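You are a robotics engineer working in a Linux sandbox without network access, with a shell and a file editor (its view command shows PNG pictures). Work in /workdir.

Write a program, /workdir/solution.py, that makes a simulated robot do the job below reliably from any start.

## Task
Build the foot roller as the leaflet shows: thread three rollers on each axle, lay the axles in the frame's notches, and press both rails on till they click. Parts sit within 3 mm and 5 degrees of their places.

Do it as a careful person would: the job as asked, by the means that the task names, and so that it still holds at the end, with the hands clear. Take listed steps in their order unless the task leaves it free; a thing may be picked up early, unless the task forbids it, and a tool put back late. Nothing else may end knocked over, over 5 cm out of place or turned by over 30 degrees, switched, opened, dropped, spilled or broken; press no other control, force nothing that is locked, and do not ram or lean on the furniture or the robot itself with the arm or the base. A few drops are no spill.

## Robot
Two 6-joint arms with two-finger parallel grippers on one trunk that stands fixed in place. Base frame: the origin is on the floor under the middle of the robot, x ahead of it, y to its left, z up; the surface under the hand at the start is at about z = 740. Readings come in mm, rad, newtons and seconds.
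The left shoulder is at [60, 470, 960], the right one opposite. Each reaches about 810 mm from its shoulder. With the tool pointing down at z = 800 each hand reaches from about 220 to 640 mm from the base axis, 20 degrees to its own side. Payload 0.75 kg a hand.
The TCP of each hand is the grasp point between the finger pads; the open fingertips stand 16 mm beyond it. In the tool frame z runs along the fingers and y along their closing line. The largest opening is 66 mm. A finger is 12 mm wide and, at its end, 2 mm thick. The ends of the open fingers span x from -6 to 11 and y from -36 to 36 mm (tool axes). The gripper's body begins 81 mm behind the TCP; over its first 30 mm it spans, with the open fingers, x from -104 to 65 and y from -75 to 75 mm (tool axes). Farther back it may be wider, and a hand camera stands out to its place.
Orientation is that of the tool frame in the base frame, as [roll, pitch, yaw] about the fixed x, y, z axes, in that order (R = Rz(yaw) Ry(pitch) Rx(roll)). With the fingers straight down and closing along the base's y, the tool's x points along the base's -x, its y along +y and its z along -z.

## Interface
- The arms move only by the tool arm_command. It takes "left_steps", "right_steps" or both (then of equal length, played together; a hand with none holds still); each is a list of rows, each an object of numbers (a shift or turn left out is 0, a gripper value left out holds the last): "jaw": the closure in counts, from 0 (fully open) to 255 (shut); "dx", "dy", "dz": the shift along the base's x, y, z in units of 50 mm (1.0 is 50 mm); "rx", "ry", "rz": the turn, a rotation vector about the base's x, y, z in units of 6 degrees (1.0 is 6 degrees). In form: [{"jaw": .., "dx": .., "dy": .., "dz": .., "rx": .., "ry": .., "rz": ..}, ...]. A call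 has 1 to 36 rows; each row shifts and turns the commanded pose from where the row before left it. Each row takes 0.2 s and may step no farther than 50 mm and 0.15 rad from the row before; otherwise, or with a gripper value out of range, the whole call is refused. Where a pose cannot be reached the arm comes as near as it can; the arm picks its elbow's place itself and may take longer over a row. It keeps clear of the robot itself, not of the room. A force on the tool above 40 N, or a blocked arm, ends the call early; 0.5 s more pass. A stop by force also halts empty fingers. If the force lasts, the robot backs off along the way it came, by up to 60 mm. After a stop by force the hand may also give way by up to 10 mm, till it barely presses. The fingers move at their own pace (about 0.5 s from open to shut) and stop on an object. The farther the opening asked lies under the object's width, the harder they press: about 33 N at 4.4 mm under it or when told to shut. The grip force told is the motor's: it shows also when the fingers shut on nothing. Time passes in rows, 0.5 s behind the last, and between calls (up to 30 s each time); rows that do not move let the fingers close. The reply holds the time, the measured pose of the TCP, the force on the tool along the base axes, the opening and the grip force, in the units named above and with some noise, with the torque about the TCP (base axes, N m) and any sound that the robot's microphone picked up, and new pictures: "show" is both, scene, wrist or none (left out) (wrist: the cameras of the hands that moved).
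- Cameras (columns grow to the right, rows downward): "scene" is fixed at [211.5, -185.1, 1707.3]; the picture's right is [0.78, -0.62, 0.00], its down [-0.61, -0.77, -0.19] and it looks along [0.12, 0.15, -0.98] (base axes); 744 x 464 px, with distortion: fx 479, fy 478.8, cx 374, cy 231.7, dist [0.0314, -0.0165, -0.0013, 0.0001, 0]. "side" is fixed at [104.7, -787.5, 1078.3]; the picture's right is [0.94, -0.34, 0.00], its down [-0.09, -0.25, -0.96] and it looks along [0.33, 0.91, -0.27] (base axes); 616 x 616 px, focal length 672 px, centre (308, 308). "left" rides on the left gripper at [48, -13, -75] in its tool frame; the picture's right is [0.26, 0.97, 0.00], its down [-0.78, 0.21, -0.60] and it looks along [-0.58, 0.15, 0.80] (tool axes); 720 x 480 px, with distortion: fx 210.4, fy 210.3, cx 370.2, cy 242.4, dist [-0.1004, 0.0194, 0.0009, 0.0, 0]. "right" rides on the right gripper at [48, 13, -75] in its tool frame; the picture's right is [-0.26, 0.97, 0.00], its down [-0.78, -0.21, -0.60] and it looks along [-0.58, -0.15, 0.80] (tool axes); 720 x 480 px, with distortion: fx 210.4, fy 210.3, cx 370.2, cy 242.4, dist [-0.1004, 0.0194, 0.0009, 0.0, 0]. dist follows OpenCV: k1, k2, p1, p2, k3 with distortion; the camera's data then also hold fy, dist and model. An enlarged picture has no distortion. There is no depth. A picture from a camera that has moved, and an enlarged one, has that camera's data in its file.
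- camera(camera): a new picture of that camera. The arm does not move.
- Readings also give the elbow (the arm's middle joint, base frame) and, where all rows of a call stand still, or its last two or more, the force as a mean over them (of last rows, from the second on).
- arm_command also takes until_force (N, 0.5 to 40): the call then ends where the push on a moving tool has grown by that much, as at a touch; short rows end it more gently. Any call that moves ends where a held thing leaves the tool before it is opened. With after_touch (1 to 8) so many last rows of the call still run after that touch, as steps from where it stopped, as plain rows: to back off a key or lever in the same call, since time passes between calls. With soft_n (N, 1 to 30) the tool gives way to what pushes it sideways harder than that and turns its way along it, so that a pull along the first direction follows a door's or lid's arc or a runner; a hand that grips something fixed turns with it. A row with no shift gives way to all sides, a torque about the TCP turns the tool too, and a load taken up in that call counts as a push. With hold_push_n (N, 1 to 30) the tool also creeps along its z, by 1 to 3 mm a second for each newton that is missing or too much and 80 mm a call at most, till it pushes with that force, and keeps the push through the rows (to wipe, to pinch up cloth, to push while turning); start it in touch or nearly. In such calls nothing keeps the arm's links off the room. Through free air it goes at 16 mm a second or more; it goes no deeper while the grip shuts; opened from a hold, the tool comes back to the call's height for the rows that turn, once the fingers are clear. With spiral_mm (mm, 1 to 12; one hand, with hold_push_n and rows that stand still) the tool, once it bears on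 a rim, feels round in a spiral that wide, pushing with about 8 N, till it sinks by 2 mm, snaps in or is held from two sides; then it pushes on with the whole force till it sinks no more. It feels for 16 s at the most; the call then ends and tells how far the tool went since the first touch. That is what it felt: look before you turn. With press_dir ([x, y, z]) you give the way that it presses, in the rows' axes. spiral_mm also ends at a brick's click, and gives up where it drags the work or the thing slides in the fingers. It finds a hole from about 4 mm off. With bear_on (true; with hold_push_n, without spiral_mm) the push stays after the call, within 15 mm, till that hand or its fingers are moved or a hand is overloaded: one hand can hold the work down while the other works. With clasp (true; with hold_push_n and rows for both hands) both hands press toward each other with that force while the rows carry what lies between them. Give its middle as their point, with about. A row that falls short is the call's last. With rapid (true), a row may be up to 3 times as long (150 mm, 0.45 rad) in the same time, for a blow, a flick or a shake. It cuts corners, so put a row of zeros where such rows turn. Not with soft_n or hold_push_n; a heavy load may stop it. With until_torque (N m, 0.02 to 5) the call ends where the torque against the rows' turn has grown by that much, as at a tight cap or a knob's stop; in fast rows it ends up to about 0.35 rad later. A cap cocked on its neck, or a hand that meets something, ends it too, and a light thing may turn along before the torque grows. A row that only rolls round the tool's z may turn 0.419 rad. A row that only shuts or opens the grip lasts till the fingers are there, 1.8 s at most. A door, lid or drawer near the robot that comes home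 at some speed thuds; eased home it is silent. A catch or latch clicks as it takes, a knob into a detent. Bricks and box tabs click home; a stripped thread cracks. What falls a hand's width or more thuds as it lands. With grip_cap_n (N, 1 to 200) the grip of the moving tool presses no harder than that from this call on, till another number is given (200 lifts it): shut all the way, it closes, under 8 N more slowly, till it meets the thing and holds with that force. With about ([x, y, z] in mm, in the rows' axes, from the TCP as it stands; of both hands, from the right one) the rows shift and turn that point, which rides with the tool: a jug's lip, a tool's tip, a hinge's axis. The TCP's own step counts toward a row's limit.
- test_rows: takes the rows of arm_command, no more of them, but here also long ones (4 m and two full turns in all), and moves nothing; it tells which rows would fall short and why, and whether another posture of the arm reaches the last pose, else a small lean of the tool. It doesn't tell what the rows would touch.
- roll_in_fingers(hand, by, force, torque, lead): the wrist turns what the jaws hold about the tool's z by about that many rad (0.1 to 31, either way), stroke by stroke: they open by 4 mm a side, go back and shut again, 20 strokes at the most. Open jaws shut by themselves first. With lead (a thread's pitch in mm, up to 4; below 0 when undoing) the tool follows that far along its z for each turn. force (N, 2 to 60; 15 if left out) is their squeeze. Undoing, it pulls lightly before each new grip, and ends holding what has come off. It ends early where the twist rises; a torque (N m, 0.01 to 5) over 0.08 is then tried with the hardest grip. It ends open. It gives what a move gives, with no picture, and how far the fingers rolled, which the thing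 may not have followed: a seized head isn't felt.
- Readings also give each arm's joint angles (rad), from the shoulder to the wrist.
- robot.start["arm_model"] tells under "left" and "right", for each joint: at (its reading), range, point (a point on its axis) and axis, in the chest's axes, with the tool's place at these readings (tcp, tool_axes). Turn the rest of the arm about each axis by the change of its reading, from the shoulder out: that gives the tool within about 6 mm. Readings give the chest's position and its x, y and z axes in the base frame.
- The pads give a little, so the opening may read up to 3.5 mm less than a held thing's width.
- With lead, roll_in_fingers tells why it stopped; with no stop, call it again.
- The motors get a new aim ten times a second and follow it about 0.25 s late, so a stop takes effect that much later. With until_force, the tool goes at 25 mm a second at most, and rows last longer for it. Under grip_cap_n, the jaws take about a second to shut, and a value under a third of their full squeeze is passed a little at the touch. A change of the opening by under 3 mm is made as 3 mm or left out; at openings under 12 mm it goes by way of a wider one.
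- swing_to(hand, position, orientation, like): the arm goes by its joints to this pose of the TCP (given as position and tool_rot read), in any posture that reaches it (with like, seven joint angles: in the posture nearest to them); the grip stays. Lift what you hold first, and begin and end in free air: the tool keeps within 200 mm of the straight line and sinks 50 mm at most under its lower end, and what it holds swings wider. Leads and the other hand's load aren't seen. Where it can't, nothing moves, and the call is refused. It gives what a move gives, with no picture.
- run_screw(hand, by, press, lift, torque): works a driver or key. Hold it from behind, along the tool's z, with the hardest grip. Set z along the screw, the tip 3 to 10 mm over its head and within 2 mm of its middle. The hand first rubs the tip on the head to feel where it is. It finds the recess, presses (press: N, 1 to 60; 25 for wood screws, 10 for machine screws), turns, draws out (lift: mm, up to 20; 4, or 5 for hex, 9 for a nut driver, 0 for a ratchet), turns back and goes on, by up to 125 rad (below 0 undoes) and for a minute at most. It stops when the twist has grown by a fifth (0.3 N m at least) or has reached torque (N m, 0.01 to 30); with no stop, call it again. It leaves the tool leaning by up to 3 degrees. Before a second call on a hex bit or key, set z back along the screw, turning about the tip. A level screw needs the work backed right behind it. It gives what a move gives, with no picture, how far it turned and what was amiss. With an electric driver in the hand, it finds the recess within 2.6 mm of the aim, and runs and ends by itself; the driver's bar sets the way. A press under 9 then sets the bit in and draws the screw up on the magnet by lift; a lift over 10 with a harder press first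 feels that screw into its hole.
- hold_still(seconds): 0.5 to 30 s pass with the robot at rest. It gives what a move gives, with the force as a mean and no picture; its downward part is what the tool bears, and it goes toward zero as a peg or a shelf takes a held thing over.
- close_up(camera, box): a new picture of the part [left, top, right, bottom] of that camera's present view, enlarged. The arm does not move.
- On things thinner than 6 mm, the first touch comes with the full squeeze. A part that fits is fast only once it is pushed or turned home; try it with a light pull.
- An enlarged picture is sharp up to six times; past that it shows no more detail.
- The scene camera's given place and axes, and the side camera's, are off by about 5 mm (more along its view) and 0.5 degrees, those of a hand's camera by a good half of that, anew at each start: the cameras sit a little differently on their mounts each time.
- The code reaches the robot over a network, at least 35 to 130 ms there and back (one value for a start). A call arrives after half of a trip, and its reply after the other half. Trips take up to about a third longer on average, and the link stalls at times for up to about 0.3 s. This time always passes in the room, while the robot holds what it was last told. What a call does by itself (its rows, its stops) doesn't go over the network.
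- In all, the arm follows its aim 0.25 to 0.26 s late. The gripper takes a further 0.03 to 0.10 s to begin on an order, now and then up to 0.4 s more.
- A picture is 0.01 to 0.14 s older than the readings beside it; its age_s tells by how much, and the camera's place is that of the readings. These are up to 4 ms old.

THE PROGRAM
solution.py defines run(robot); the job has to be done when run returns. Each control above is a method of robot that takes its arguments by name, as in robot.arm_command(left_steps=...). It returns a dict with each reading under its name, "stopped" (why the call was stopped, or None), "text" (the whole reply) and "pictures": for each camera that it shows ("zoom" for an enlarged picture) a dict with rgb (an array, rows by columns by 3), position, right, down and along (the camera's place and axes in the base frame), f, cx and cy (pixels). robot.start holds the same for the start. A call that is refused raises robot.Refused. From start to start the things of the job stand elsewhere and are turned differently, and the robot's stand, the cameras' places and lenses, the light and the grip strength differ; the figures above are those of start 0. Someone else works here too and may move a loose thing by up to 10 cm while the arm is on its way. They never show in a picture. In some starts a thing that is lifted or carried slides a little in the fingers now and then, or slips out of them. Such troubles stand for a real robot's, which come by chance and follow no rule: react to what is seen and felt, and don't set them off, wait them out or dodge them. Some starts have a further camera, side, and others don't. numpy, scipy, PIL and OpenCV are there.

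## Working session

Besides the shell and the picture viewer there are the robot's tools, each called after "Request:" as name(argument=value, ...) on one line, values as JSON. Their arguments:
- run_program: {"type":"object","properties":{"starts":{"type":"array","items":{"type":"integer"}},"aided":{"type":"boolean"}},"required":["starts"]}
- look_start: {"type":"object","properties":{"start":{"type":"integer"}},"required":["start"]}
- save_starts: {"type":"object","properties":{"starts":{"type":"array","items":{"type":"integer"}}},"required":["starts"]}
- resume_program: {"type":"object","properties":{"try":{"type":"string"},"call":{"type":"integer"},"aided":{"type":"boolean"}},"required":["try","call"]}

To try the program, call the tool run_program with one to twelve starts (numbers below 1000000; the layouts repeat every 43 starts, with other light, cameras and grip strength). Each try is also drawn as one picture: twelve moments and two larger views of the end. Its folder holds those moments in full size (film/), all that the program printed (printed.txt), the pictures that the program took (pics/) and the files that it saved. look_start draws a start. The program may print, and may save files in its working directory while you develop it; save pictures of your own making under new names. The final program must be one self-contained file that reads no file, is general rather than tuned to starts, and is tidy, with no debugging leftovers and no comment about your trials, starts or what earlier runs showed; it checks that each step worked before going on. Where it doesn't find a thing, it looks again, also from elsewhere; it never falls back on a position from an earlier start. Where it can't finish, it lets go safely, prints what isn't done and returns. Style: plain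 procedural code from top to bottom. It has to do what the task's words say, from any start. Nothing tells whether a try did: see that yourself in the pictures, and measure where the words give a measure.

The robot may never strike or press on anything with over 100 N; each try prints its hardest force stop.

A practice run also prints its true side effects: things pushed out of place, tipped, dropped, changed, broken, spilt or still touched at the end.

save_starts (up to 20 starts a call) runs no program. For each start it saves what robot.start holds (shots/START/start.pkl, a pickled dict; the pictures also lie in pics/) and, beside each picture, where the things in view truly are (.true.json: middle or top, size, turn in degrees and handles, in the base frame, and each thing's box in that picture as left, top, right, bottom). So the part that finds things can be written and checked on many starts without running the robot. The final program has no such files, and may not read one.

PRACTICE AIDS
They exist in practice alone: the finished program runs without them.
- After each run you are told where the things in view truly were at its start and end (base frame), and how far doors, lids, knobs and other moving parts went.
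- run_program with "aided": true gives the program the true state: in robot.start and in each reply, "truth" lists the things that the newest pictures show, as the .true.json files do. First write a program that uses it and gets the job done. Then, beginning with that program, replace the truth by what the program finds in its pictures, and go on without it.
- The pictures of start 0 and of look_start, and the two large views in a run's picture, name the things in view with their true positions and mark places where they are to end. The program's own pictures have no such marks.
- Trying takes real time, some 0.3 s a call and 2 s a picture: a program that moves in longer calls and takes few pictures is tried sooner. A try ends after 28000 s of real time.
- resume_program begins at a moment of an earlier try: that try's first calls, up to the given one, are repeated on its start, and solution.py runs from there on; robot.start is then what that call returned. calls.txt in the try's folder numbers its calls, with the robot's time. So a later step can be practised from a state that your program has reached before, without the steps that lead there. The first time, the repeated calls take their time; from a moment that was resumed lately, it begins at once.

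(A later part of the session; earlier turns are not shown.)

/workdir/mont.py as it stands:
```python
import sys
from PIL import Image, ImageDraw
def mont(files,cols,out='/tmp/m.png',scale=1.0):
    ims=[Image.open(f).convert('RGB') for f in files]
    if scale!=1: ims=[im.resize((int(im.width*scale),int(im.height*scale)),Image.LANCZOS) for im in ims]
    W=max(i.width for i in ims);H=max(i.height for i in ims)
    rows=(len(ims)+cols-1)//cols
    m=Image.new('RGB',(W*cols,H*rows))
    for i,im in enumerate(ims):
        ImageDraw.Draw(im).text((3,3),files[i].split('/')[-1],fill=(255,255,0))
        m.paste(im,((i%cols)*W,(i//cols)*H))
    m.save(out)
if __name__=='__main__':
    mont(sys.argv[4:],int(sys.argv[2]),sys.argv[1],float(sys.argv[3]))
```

Request:
run_program(starts=[43,46,49,60,71,66], aided=true)

```text
start 43: the program ran to its end; ended at 235 s after 170 calls; force stops 0; side effects: none; picture: runs/031_start43/film.png
truly, at the start (base frame, mm): roller frame middle [440.0, -75.0, 766.0], turned -93.0 degrees; roller axle middle [420.0, -231.0, 762.0], turned -90.0 degrees; ribbed roller middle [352.0, 225.0, 768.0], turned -90.0 degrees; knobbly roller middle [352.0, 155.0, 768.0], turned -90.0 degrees; ribbed roller middle [430.0, 225.0, 768.0], turned -90.0 degrees; roller axle middle [420.0, -270.0, 762.0], turned -90.0 degrees; knobbly roller middle [430.0, 155.0, 768.0], turned -90.0 degrees; smooth roller middle [508.0, 225.0, 768.0], turned -90.0 degrees; knobbly roller middle [430.0, 85.0, 768.0], turned -90.0 degrees; roller axle middle [420.0, -307.0, 762.0], turned -90.0 degrees; ribbed roller middle [508.0, 155.0, 768.0], turned -90.0 degrees; knobbly roller middle [508.0, 85.0, 768.0], turned -90.0 degrees; ribbed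 roller middle [352.0, 85.0, 768.0], turned -90.0 degrees; keeper rail middle [236.0, -214.0, 747.0], turned -84.0 degrees; keeper rail middle [303.0, -134.0, 747.0], turned 85.0 degrees; scrap tray middle [440.0, 380.0, 755.0], turned -88.0 degrees
truly, at the end (base frame, mm): roller frame middle [440.0, -75.0, 766.0], turned -93.0 degrees; roller axle middle [420.0, -231.0, 762.0], turned -90.0 degrees; ribbed roller middle [341.0, 155.0, 768.0], turned -90.0 degrees; knobbly roller middle [395.0, 225.0, 768.0], turned -90.0 degrees; ribbed roller middle [441.0, 225.0, 768.0], turned -90.0 degrees; roller axle middle [420.0, -270.0, 762.0], turned -90.0 degrees; knobbly roller middle [440.0, 155.0, 768.0], turned -90.0 degrees; smooth roller middle [509.0, 194.0, 771.0], turned 90.0 degrees; knobbly roller middle [441.0, 85.0, 768.0], turned -90.0 degrees; roller axle middle [420.0, -307.0, 762.0], turned -90.0 degrees; ribbed roller middle [510.0, 155.0, 768.0], turned -90.0 degrees; knobbly roller middle [508.0, 85.0, 768.0], turned -90.0 degrees; ribbed roller middle [336.0, 225.0, 768.0], turned -90.0 degrees; keeper rail middle [236.0, -214.0, 747.0], turned -84.0 degrees; keeper rail middle [303.0, -134.0, 747.0], turned 85.0 degrees; star knob middle [335.0, -495.0, 750.0], turned 90.0 degrees
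Trouble: still held
Trouble: the ribbed slipped out of the fingers
Trouble: the smooth slipped out of the fingers
Trouble: the smooth cannot be brought to its place
Trouble: the smooth cannot be brought to its place
Trouble: the smooth cannot be brought to its place
Trouble: the smooth cannot be brought to its place
Trouble: the smooth cannot be brought to its place
Trouble: the smooth cannot be brought to its place
Trouble: the smooth cannot be brought to its place
Trouble: the smooth cannot be brought to its place
Trouble: the smooth cannot be brought to its place
Trouble: the smooth cannot be brought to its place
Trouble: the smooth cannot be brought to its place
enough

start 46: the program ran to its end; ended at 533 s after 372 calls; force stops 0; side effects: none; picture: runs/031_start46/film.png
truly, at the start (base frame, mm): roller frame middle [398.0, -150.0, 766.0], turned -90.0 degrees; roller axle middle [370.0, -281.0, 762.0], turned -90.0 degrees; ribbed roller middle [302.0, 175.0, 768.0], turned -90.0 degrees; knobbly roller middle [302.0, 105.0, 768.0], turned -90.0 degrees; ribbed roller middle [380.0, 175.0, 768.0], turned -90.0 degrees; roller axle middle [370.0, -321.0, 762.0], turned -90.0 degrees; knobbly roller middle [380.0, 105.0, 768.0], turned -90.0 degrees; smooth roller middle [458.0, 175.0, 768.0], turned -90.0 degrees; knobbly roller middle [380.0, 35.0, 768.0], turned -90.0 degrees; roller axle middle [370.0, -357.0, 762.0], turned -90.0 degrees; ribbed roller middle [458.0, 105.0, 768.0], turned -90.0 degrees; knobbly roller middle [458.0, 35.0, 768.0], turned -90.0 degrees; ribbed roller middle [302.0, 35.0, 768.0], turned -90.0 degrees; keeper rail middle [251.0, -391.0, 747.0], turned 128.0 degrees; keeper rail middle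 [231.0, -173.0, 747.0], turned -108.0 degrees; leaflet middle [625.0, -129.0, 873.0], turned -91.0 degrees
truly, at the end (base frame, mm): roller frame middle [398.0, -150.0, 766.0], turned -90.0 degrees; roller axle middle [425.0, 35.0, 767.0], turned 90.0 degrees; ribbed roller middle [380.0, 105.0, 768.0], turned -90.0 degrees; knobbly roller middle [344.0, 175.0, 768.0], turned -90.0 degrees; ribbed roller middle [390.0, 175.0, 768.0], turned -90.0 degrees; roller axle middle [341.0, -335.0, 764.0], turned 130.0 degrees; knobbly roller middle [426.0, 105.0, 768.0], turned -90.0 degrees; smooth roller middle [426.0, 35.0, 768.0], turned -90.0 degrees; knobbly roller middle [380.0, 35.0, 768.0], turned -90.0 degrees; roller axle middle [370.0, -357.0, 762.0], turned -90.0 degrees; ribbed roller middle [472.0, 105.0, 768.0], turned -90.0 degrees; knobbly roller middle [472.0, 35.0, 768.0], turned -90.0 degrees; ribbed roller middle [287.0, 175.0, 768.0], turned -90.0 degrees; keeper rail middle [251.0, -391.0, 747.0], turned 128.0 degrees; keeper rail middle [231.0, -173.0, 747.0], turned -108.0 degrees; clamp knob middle [420.0, 490.0, 817.0], turned -90.0 degrees
Trouble: the ribbed slipped out of the fingers
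Trouble: the axle slipped out of the fingers
Trouble: the axle is no longer where it was
Trouble: something is in the way of the right hand
Trouble: the axle is no longer where it was
Trouble: the axle slipped out of the fingers
Trouble: the axle cannot be brought to its place
Trouble: the axle cannot be brought to its place
Trouble: the axle cannot be brought to its place
Trouble: the axle cannot be brought to its place
Trouble: the axle cannot be brought to its place
Trouble: the axle cannot be brought to its place
Trouble: the axle cannot be brought to its place
Trouble: the axle cannot be brought to its place
enough

start 49: the program ran to its end; ended at 250 s after 202 calls; force stops 0; side effects: none; picture: runs/031_start49/film.png
truly, at the start (base frame, mm): roller frame middle [522.0, -45.0, 766.0], turned -91.0 degrees; roller axle middle [470.0, -181.0, 762.0], turned -90.0 degrees; ribbed roller middle [402.0, 275.0, 768.0], turned -90.0 degrees; knobbly roller middle [402.0, 205.0, 768.0], turned -90.0 degrees; ribbed roller middle [480.0, 275.0, 768.0], turned -90.0 degrees; roller axle middle [470.0, -221.0, 762.0], turned -90.0 degrees; knobbly roller middle [480.0, 205.0, 768.0], turned -90.0 degrees; smooth roller middle [558.0, 275.0, 768.0], turned -90.0 degrees; knobbly roller middle [480.0, 135.0, 768.0], turned -90.0 degrees; roller axle middle [470.0, -257.0, 762.0], turned -90.0 degrees; ribbed roller middle [558.0, 205.0, 768.0], turned -90.0 degrees; knobbly roller middle [558.0, 135.0, 768.0], turned -90.0 degrees; ribbed roller middle [402.0, 135.0, 768.0], turned -90.0 degrees; keeper rail middle [292.0, 14.0, 747.0], turned 94.0 degrees; keeper rail middle [380.0, -81.0, 747.0], turned -78.0 degrees; scrap tray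 middle [490.0, 430.0, 755.0], turned -88.0 degrees
truly, at the end (base frame, mm): roller frame middle [522.0, -45.0, 766.0], turned -91.0 degrees; roller axle middle [470.0, -181.0, 762.0], turned -90.0 degrees; ribbed roller middle [384.0, 206.0, 769.0], turned -91.0 degrees; knobbly roller middle [442.0, 275.0, 768.0], turned -90.0 degrees; ribbed roller middle [488.0, 275.0, 768.0], turned -90.0 degrees; roller axle middle [470.0, -221.0, 762.0], turned -90.0 degrees; knobbly roller middle [490.0, 205.0, 768.0], turned -90.0 degrees; smooth roller middle [444.0, 135.0, 768.0], turned -90.0 degrees; knobbly roller middle [390.0, 167.0, 771.0], turned -91.0 degrees; roller axle middle [470.0, -257.0, 762.0], turned -90.0 degrees; ribbed roller middle [558.0, 205.0, 768.0], turned -90.0 degrees; knobbly roller middle [558.0, 135.0, 768.0], turned -90.0 degrees; ribbed roller middle [384.0, 275.0, 768.0], turned -90.0 degrees; keeper rail middle [292.0, 14.0, 747.0], turned 94.0 degrees; keeper rail middle [380.0, -81.0, 747.0], turned -78.0 degrees; star knob middle [385.0, -445.0, 750.0], turned 90.0 degrees
Trouble: the knobbly slipped out of the fingers
Trouble: the knobbly cannot be brought to its place
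Trouble: the knobbly cannot be brought to its place
Trouble: the knobbly cannot be brought to its place
Trouble: the knobbly cannot be brought to its place
Trouble: the knobbly cannot be brought to its place
Trouble: the knobbly cannot be brought to its place
Trouble: the knobbly cannot be brought to its place
Trouble: the knobbly cannot be brought to its place
Trouble: the knobbly cannot be brought to its place
Trouble: the knobbly cannot be brought to its place
Trouble: the knobbly cannot be brought to its place
Trouble: the knobbly cannot be brought to its place
Trouble: the knobbly cannot be brought to its place
enough

start 60: the program ran to its end; ended at 1046 s after 748 calls; force stops 0; side effects: none; picture: runs/031_start60/film.png
truly, at the start (base frame, mm): roller frame middle [461.0, -96.0, 766.0], turned -91.0 degrees; roller axle middle [420.0, -231.0, 762.0], turned -90.0 degrees; ribbed roller middle [352.0, 225.0, 768.0], turned -90.0 degrees; knobbly roller middle [352.0, 155.0, 768.0], turned -90.0 degrees; ribbed roller middle [430.0, 225.0, 768.0], turned -90.0 degrees; roller axle middle [420.0, -271.0, 762.0], turned -90.0 degrees; knobbly roller middle [430.0, 155.0, 768.0], turned -90.0 degrees; smooth roller middle [508.0, 225.0, 768.0], turned -90.0 degrees; knobbly roller middle [430.0, 85.0, 768.0], turned -90.0 degrees; roller axle middle [420.0, -307.0, 762.0], turned -90.0 degrees; ribbed roller middle [508.0, 155.0, 768.0], turned -90.0 degrees; knobbly roller middle [508.0, 85.0, 768.0], turned -90.0 degrees; ribbed roller middle [352.0, 85.0, 768.0], turned -90.0 degrees; keeper rail middle [258.0, 136.0, 747.0], turned 107.0 degrees; keeper rail middle [276.0, -79.0, 747.0], turned -74.0 degrees; scrap tray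 middle [440.0, 380.0, 755.0], turned -88.0 degrees
truly, at the end (base frame, mm): roller frame middle [461.0, -95.0, 766.0], turned -91.0 degrees; roller axle middle [461.0, -96.0, 779.0], turned -91.0 degrees; ribbed roller middle [417.0, -39.0, 778.0], turned 89.0 degrees; knobbly roller middle [459.0, -151.0, 778.0], turned -91.0 degrees; ribbed roller middle [506.0, -152.0, 778.0], turned -91.0 degrees; roller axle middle [462.0, -40.0, 779.0], turned -91.0 degrees; knobbly roller middle [463.0, -40.0, 778.0], turned 89.0 degrees; smooth roller middle [462.0, -96.0, 778.0], turned -91.0 degrees; knobbly roller middle [416.0, -95.0, 778.0], turned -91.0 degrees; roller axle middle [460.0, -151.0, 779.0], turned -91.0 degrees; ribbed roller middle [509.0, -41.0, 778.0], turned 89.0 degrees; knobbly roller middle [508.0, -97.0, 778.0], turned -91.0 degrees; ribbed roller middle [413.0, -150.0, 778.0], turned -91.0 degrees; keeper rail middle [502.0, -77.0, 805.0], turned 88.0 degrees; keeper rail middle [382.0, -94.0, 792.0], turned -91.0 degrees; star knob middle [401.0, -495.0, 750.0], turned 90.0 degrees
Trouble: the axle slipped out of the fingers
Trouble: the rail slipped out of the fingers
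Trouble: the rail is no longer where it was
Trouble: the rail is no longer where it was
Trouble: the rail is no longer where it was
Trouble: the rail is no longer where it was
Trouble: the rail is no longer where it was
Trouble: the rail is no longer where it was
Trouble: the rail is no longer where it was
Trouble: the rail is no longer where it was
Trouble: the rail is no longer where it was
Trouble: the rail is no longer where it was
Trouble: the rail is no longer where it was
Trouble: the rail is no longer where it was
enough

start 71: the program ran to its end; ended at 224 s after 168 calls; force stops 0; side effects: none; picture: runs/031_start71/film.png
truly, at the start (base frame, mm): roller frame middle [566.0, -68.0, 766.0], turned -93.0 degrees; roller axle middle [520.0, -231.0, 762.0], turned -90.0 degrees; ribbed roller middle [452.0, 225.0, 768.0], turned -90.0 degrees; knobbly roller middle [452.0, 155.0, 768.0], turned -90.0 degrees; ribbed roller middle [530.0, 225.0, 768.0], turned -90.0 degrees; roller axle middle [520.0, -271.0, 762.0], turned -90.0 degrees; knobbly roller middle [530.0, 155.0, 768.0], turned -90.0 degrees; smooth roller middle [608.0, 225.0, 768.0], turned -90.0 degrees; knobbly roller middle [530.0, 85.0, 768.0], turned -90.0 degrees; roller axle middle [520.0, -307.0, 762.0], turned -90.0 degrees; ribbed roller middle [608.0, 155.0, 768.0], turned -90.0 degrees; knobbly roller middle [608.0, 85.0, 768.0], turned -90.0 degrees; ribbed roller middle [452.0, 85.0, 768.0], turned -90.0 degrees; keeper rail middle [352.0, 87.0, 747.0], turned -105.0 degrees; keeper rail middle [360.0, -230.0, 747.0], turned 101.0 degrees; cover plate middle [570.0, 580.0, 802.0], turned -90.0 degrees
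truly, at the end (base frame, mm): roller frame middle [566.0, -68.0, 766.0], turned -93.0 degrees; roller axle middle [520.0, -231.0, 762.0], turned -90.0 degrees; ribbed roller middle [433.0, 155.0, 768.0], turned -90.0 degrees; knobbly roller middle [493.0, 225.0, 768.0], turned -90.0 degrees; ribbed roller middle [539.0, 225.0, 768.0], turned -90.0 degrees; roller axle middle [520.0, -271.0, 762.0], turned -90.0 degrees; knobbly roller middle [542.0, 155.0, 768.0], turned -90.0 degrees; smooth roller middle [609.0, 194.0, 771.0], turned -89.0 degrees; knobbly roller middle [544.0, 85.0, 768.0], turned -90.0 degrees; roller axle middle [520.0, -307.0, 762.0], turned -90.0 degrees; ribbed roller middle [608.0, 155.0, 768.0], turned -90.0 degrees; knobbly roller middle [608.0, 85.0, 768.0], turned -90.0 degrees; ribbed roller middle [415.0, 225.0, 768.0], turned -88.0 degrees; keeper rail middle [352.0, 87.0, 747.0], turned -105.0 degrees; keeper rail middle [360.0, -230.0, 747.0], turned 101.0 degrees; star knob middle [435.0, -495.0, 750.0], turned 90.0 degrees
Trouble: the smooth slipped out of the fingers
Trouble: still held
Trouble: the ribbed slipped out of the fingers
Trouble: the smooth cannot be brought to its place
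Trouble: the smooth cannot be brought to its place
Trouble: the smooth cannot be brought to its place
Trouble: the smooth cannot be brought to its place
Trouble: the smooth cannot be brought to its place
Trouble: the smooth cannot be brought to its place
Trouble: the smooth cannot be brought to its place
Trouble: the smooth cannot be brought to its place
Trouble: the smooth cannot be brought to its place
Trouble: the smooth cannot be brought to its place
Trouble: the smooth cannot be brought to its place
enough

start 66: the program ran to its end; ended at 647 s after 420 calls; force stops 0; side effects: none; picture: runs/031_start66/film.png
truly, at the start (base frame, mm): roller frame middle [461.0, -101.0, 766.0], turned 2.0 degrees; roller axle middle [420.0, -231.0, 762.0], turned -90.0 degrees; ribbed roller middle [352.0, 225.0, 768.0], turned -90.0 degrees; knobbly roller middle [352.0, 155.0, 768.0], turned -90.0 degrees; ribbed roller middle [430.0, 225.0, 768.0], turned -90.0 degrees; roller axle middle [420.0, -271.0, 762.0], turned -90.0 degrees; knobbly roller middle [430.0, 155.0, 768.0], turned -90.0 degrees; smooth roller middle [508.0, 225.0, 768.0], turned -90.0 degrees; knobbly roller middle [430.0, 85.0, 768.0], turned -90.0 degrees; roller axle middle [420.0, -307.0, 762.0], turned -90.0 degrees; ribbed roller middle [508.0, 155.0, 768.0], turned -90.0 degrees; knobbly roller middle [508.0, 85.0, 768.0], turned -90.0 degrees; ribbed roller middle [352.0, 85.0, 768.0], turned -90.0 degrees; keeper rail middle [237.0, -37.0, 747.0], turned 92.0 degrees; keeper rail middle [327.0, -69.0, 747.0], turned -92.0 degrees; leaflet middle [678.0, -54.0, 873.0], turned -90.0 degrees
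truly, at the end (base frame, mm): roller frame middle [461.0, -101.0, 766.0], turned 2.0 degrees; roller axle middle [475.0, 85.0, 767.0], turned 90.0 degrees; ribbed roller middle [430.0, 155.0, 768.0], turned -90.0 degrees; knobbly roller middle [393.0, 225.0, 768.0], turned -90.0 degrees; ribbed roller middle [439.0, 225.0, 768.0], turned -90.0 degrees; roller axle middle [410.0, 26.0, 744.0], turned -106.0 degrees; knobbly roller middle [476.0, 155.0, 768.0], turned -90.0 degrees; smooth roller middle [476.0, 85.0, 768.0], turned -90.0 degrees; knobbly roller middle [430.0, 85.0, 768.0], turned -90.0 degrees; roller axle middle [420.0, -307.0, 762.0], turned -90.0 degrees; ribbed roller middle [522.0, 155.0, 768.0], turned -90.0 degrees; knobbly roller middle [522.0, 85.0, 768.0], turned -90.0 degrees; ribbed roller middle [334.0, 225.0, 768.0], turned -90.0 degrees; keeper rail middle [237.0, -37.0, 747.0], turned 92.0 degrees; keeper rail middle [327.0, -69.0, 747.0], turned -92.0 degrees; star knob middle [335.0, -495.0, 750.0], turned 90.0 degrees
Trouble: the axle slipped out of the fingers
Trouble: the axle slipped out of the fingers
Trouble: the axle is no longer where it was
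Trouble: the axle is no longer where it was
Trouble: the axle is no longer where it was
Trouble: the axle is no longer where it was
Trouble: the axle is no longer where it was
Trouble: the axle is no longer where it was
Trouble: the axle is no longer where it was
Trouble: the axle is no longer where it was
Trouble: the axle is no longer where it was
Trouble: the axle is no longer where it was
Trouble: the axle is no longer where it was
Trouble: the axle is no longer where it was
enough
```

```bash
cd /workdir && d=runs/031_start66; n=$(grep INJECT $d/out.txt | tail -1 | awk '{print $1}'); awk -v n=$n '$1>=n && $1<=n+22' $d/out.txt | sed -E 's/ (rac|fra|sta|kno|smo|rib|\*fin):[0-9]+\/[0-9]+//g' | cut -c1-170 | head -20;  d=runs/031_start60; n=$(grep INJECT $d/out.txt | tail -1 | awk '{print $1}'); awk -v n=$n '$1>=n && $1<=n+22' $d/out.txt | sed -E 's/ (rac|axl|sta|kno|smo|rib|\*fin):[0-9]+\/[0-9]+//g' | cut -c1-170 | head -20; d=runs/031_start46; grep -E "INJECT|TROUBLE|search|PLAN ax" $d/out.txt | awk '$1>250' | cut -c1-150 | head -18
```

```text
326 look 81 right f210 rai:76/79 *axl:42/47 axl:4/4
326 TRUE axle [400.0, 4.0, 862.0] -110.0 90 est-true [ 1.9 -1.2 -0.4] hd -20.4 pitch 1.0
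326 INJECT axle None
329 at [429. -15.5 869.6]
329 TROUBLE the axle slipped out of the fingers | command < command < drive < settle < hand_over < fetch < fetch < skewer < thread_axles
329 CKPT trouble cpu 35
332 search axle scene 165 0.71/0.37@[242. -21. 759. -90.] 0.68/0.47@[331. -53. 759. 86.] 0.62/0.66@[411. 27. 744. -14.]
332 CKPT thread cpu 36
332 PLAN axle cost 12.1 take left[ 434. 21. 757. -196. -0. 0.] off 28 put left[298. 153. 781. 0. -0. 0.] off 28
336 look 82 left f210 rai:21/31 rai:19/19 axl:0/2 axl:51/60
339 look 83 left f210 rai:21/31 rai:19/20 axl:44/73
345 grasp left axle miss [ 0.6 -0.3 0.5] gap 6.7
346 STOP stopped in row 7 (left hand): the held thing left the tool; the commanded pose is now the measured one
347 TROUBLE the axle slipped out of the fingers | command < command < drive < move < fetch < fetch < skewer < thread_axles
347 CKPT trouble cpu 37
662 INJECT rail None
665 at [ 537.3 -118.6 860.5]
665 TROUBLE the rail slipped out of the fingers | command < command < drive < move < travel < bring_over < seat < fit_rails
665 CKPT trouble cpu 69
667 search rail scene 480 0.60/0.50@[ 387. -471. 740. 2.] 0.55/0.50@[ 331. -468. 740. -6.] 0.50/0.35@[191. 163. 740. 86.] 0.50/0.36@[502. -77. 797. -90.]
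668 look 195 scene f1556
668 CKPT rail cpu 70
668 CKPT rail cpu 70
668 PLAN rail cost 3.2 take right[ 502. -467. 759. 2. 0. 24.] off 27 put right[ 542. -212. 803. -91. -0. 24.] off 27
671 look 196 right f210 rai:0/77
671 TROUBLE the rail is no longer where it was | confirm < grasp < take_hold < fetch < fetch < seat < fit_rails
671 CKPT trouble cpu 70
674 search rail scene 480 0.63/0.50@[ 387. -473. 740. 2.] 0.53/0.50@[ 334. -471. 740. -6.] 0.50/0.44@[191. 185. 740. 86.] 0.50/0.11@[ 102. -346. 740. -38.]
675 look 197 scene f1556
675 CKPT rail cpu 72
675 CKPT rail cpu 72
675 PLAN rail cost 3.2 take right[ 502. -469. 759. 2. 0. 24.] off 27 put right[ 542. -212. 803. -91. -0. 24.] off 27
678 look 198 right f210 rai:2/107
678 TROUBLE the rail is no longer where it was | confirm < grasp < take_hold < fetch < fetch < seat < fit_rails
678 CKPT trouble cpu 72
260 INJECT axle None
263 TROUBLE the axle slipped out of the fingers | command < command < drive < move < travel < bring_over < skewer < thread_axles
266 search axle scene 165 0.77/0.50@[167. -91. 744. -90.] 0.68/0.85@[ 388. -195. 752. 82.] 0.58/0.34@[ 235. -160. 758. 70.]
266 PLAN axle cost 4.7 take right[ 397. -138. 757. 81. 0. 7.] off 28 put right[238. 32. 776. 179. 0. 0.] off 28
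329 PLAN axle cost 11.2 take right[ 529. -255. 757. 89. -0. 0.] off -28 put left[247. 103. 776. -1. -0. -0.] off 28 give right[ 432. -163. 871. -0. 50
338 TROUBLE the axle is no longer where it was | confirm < grasp < take_hold < fetch < fetch < skewer < thread_axles
342 search axle scene 165 0.67/0.48@[ 549. -266. 744. -90.] 0.56/0.49@[ 550. -211. 744. 86.] 0.55/0.05@[ 531. -433. 744. -14.] 0.53/0.20@[ 623. -276. 
342 PLAN axle cost 11.5 take right[ 547. -234. 757. 91. -0. 0.] off -28 put left[247. 103. 776. -1. -0. -0.] off 28 give right[ 432. -163. 871. -0. 50
348 TROUBLE something is in the way of the right hand | settle < grasp < take_hold < fetch < fetch < skewer < thread_axles
351 PLAN axle cost 11.5 take right[ 547. -234. 757. 91. 0. -0.] off -28 put left[247. 103. 776. -1. -0. -0.] off 28 give right[ 432. -163. 871. -0. 50
354 TROUBLE the axle is no longer where it was | confirm < grasp < take_hold < fetch < fetch < skewer < thread_axles
357 search axle scene 165 0.88/0.43@[ 641. -424. 744. -2.] 0.73/0.50@[ 619. -423. 744. -6.] 0.67/0.48@[ 562. -260. 744. -90.]
357 PLAN axle cost 6.4 take right[ 440. -326. 771. -1. 0. 12.] off 28 put left[ 239. 103. 776. -181. 0. 0.] off -28 give right[192. -47. 869. 140. -38
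366 INJECT axle None
369 TROUBLE the axle slipped out of the fingers | command < command < drive < move < travel < hand_over < fetch < fetch < skewer < thread_axles
372 search axle scene 165 0.65/0.49@[ 173. -236. 744. -90.] 0.51/0.50@[ 424. -485. 744. -2.]
372 TROUBLE the axle cannot be brought to its place | fetch < fetch < skewer < thread_axles
372 TROUBLE the axle cannot be brought to its place | fetch < fetch < skewer < thread_axles
```

```bash
cd /workdir && d=runs/031_start66; awk '$1>=347 && $1<=362' $d/out.txt | sed -E 's/ (rac|fra|sta|kno|smo|rib|\*fin):[0-9]+\/[0-9]+//g' | cut -c1-190 | head -9; ls $d/pics | grep png | tail -4; python3 mont.py /tmp/m.png 2 0.9 $(ls $d/pics/*png | tail -3) $(ls runs/031_start60/pics/*scene.png | tail -1); grep -h -B3 "held thing left" runs/02[89]*/out.txt runs/030*/out.txt | grep -E "grasp|STOP" | cut -c1-60 | paste - - | head -12
```

```text
347 TROUBLE the axle slipped out of the fingers | command < command < drive < move < fetch < fetch < skewer < thread_axles
347 CKPT trouble cpu 37
351 search axle scene 165 0.74/0.47@[331. -56. 759. -90.] 0.61/0.56@[412. 24. 744. -18.]
351 CKPT thread cpu 37
351 PLAN axle cost 5.3 take left[267. -30. 768. -92. 15. -0.] off -28 put left[298. 153. 777. 0. -0. 0.] off -28
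354 look 84 left f210 rai:52/54 rai:47/48 axl:1/18 axl:1/64 axl:1/1
354 TROUBLE the axle is no longer where it was | confirm < grasp < take_hold < fetch < fetch < skewer < thread_axles
354 CKPT trouble cpu 38
357 search axle scene 165 0.73/0.48@[331. -54. 759. -90.] 0.67/0.49@[242. -22. 759. -86.] 0.55/0.47@[401. 27. 744. -18.]
460_zoom.png
463_left.png
466_zoom.png
470_left.png
229 grasp right axle miss [-0.6 -0.1 -1.3] gap 6.6	231 STOP stopped in row 4 (right hand): the held thing left 
571 grasp right axle miss [-0. -0.5 0.8] gap 37.4	572 STOP stopped in row 6 (right hand): the held thing left 
283 grasp right axle miss [-0.3 0.4 0.4] gap 6.7	284 STOP stopped in row 5 (right hand): the held thing left 
 81 grasp left knobbly miss [-0.5 0.2 0.2] gap 38.8	 83 STOP stopped in row 4 (left hand): the held thing left t
203 grasp left knobbly miss [ 0.1 0. -0.1] gap 38.8	204 STOP stopped in row 6 (left hand): the held thing left t
342 grasp right axle miss [ 0.3 -0.2 -0.1] gap 6.8	343 STOP stopped in row 5 (right hand): the held thing left 
623 grasp left axle miss [ 0.1 0.5 -0.7] gap 38.8	624 STOP stopped in row 6 (left hand): the held thing left t
309 grasp right axle miss [-0.2 0.3 0.5] gap 6.7	310 STOP stopped in row 5 (right hand): the held thing left 
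562 grasp left axle miss [-0.6 -0.7 0.2] gap 38.9	563 STOP stopped in row 7 (left hand): the held thing left t
```

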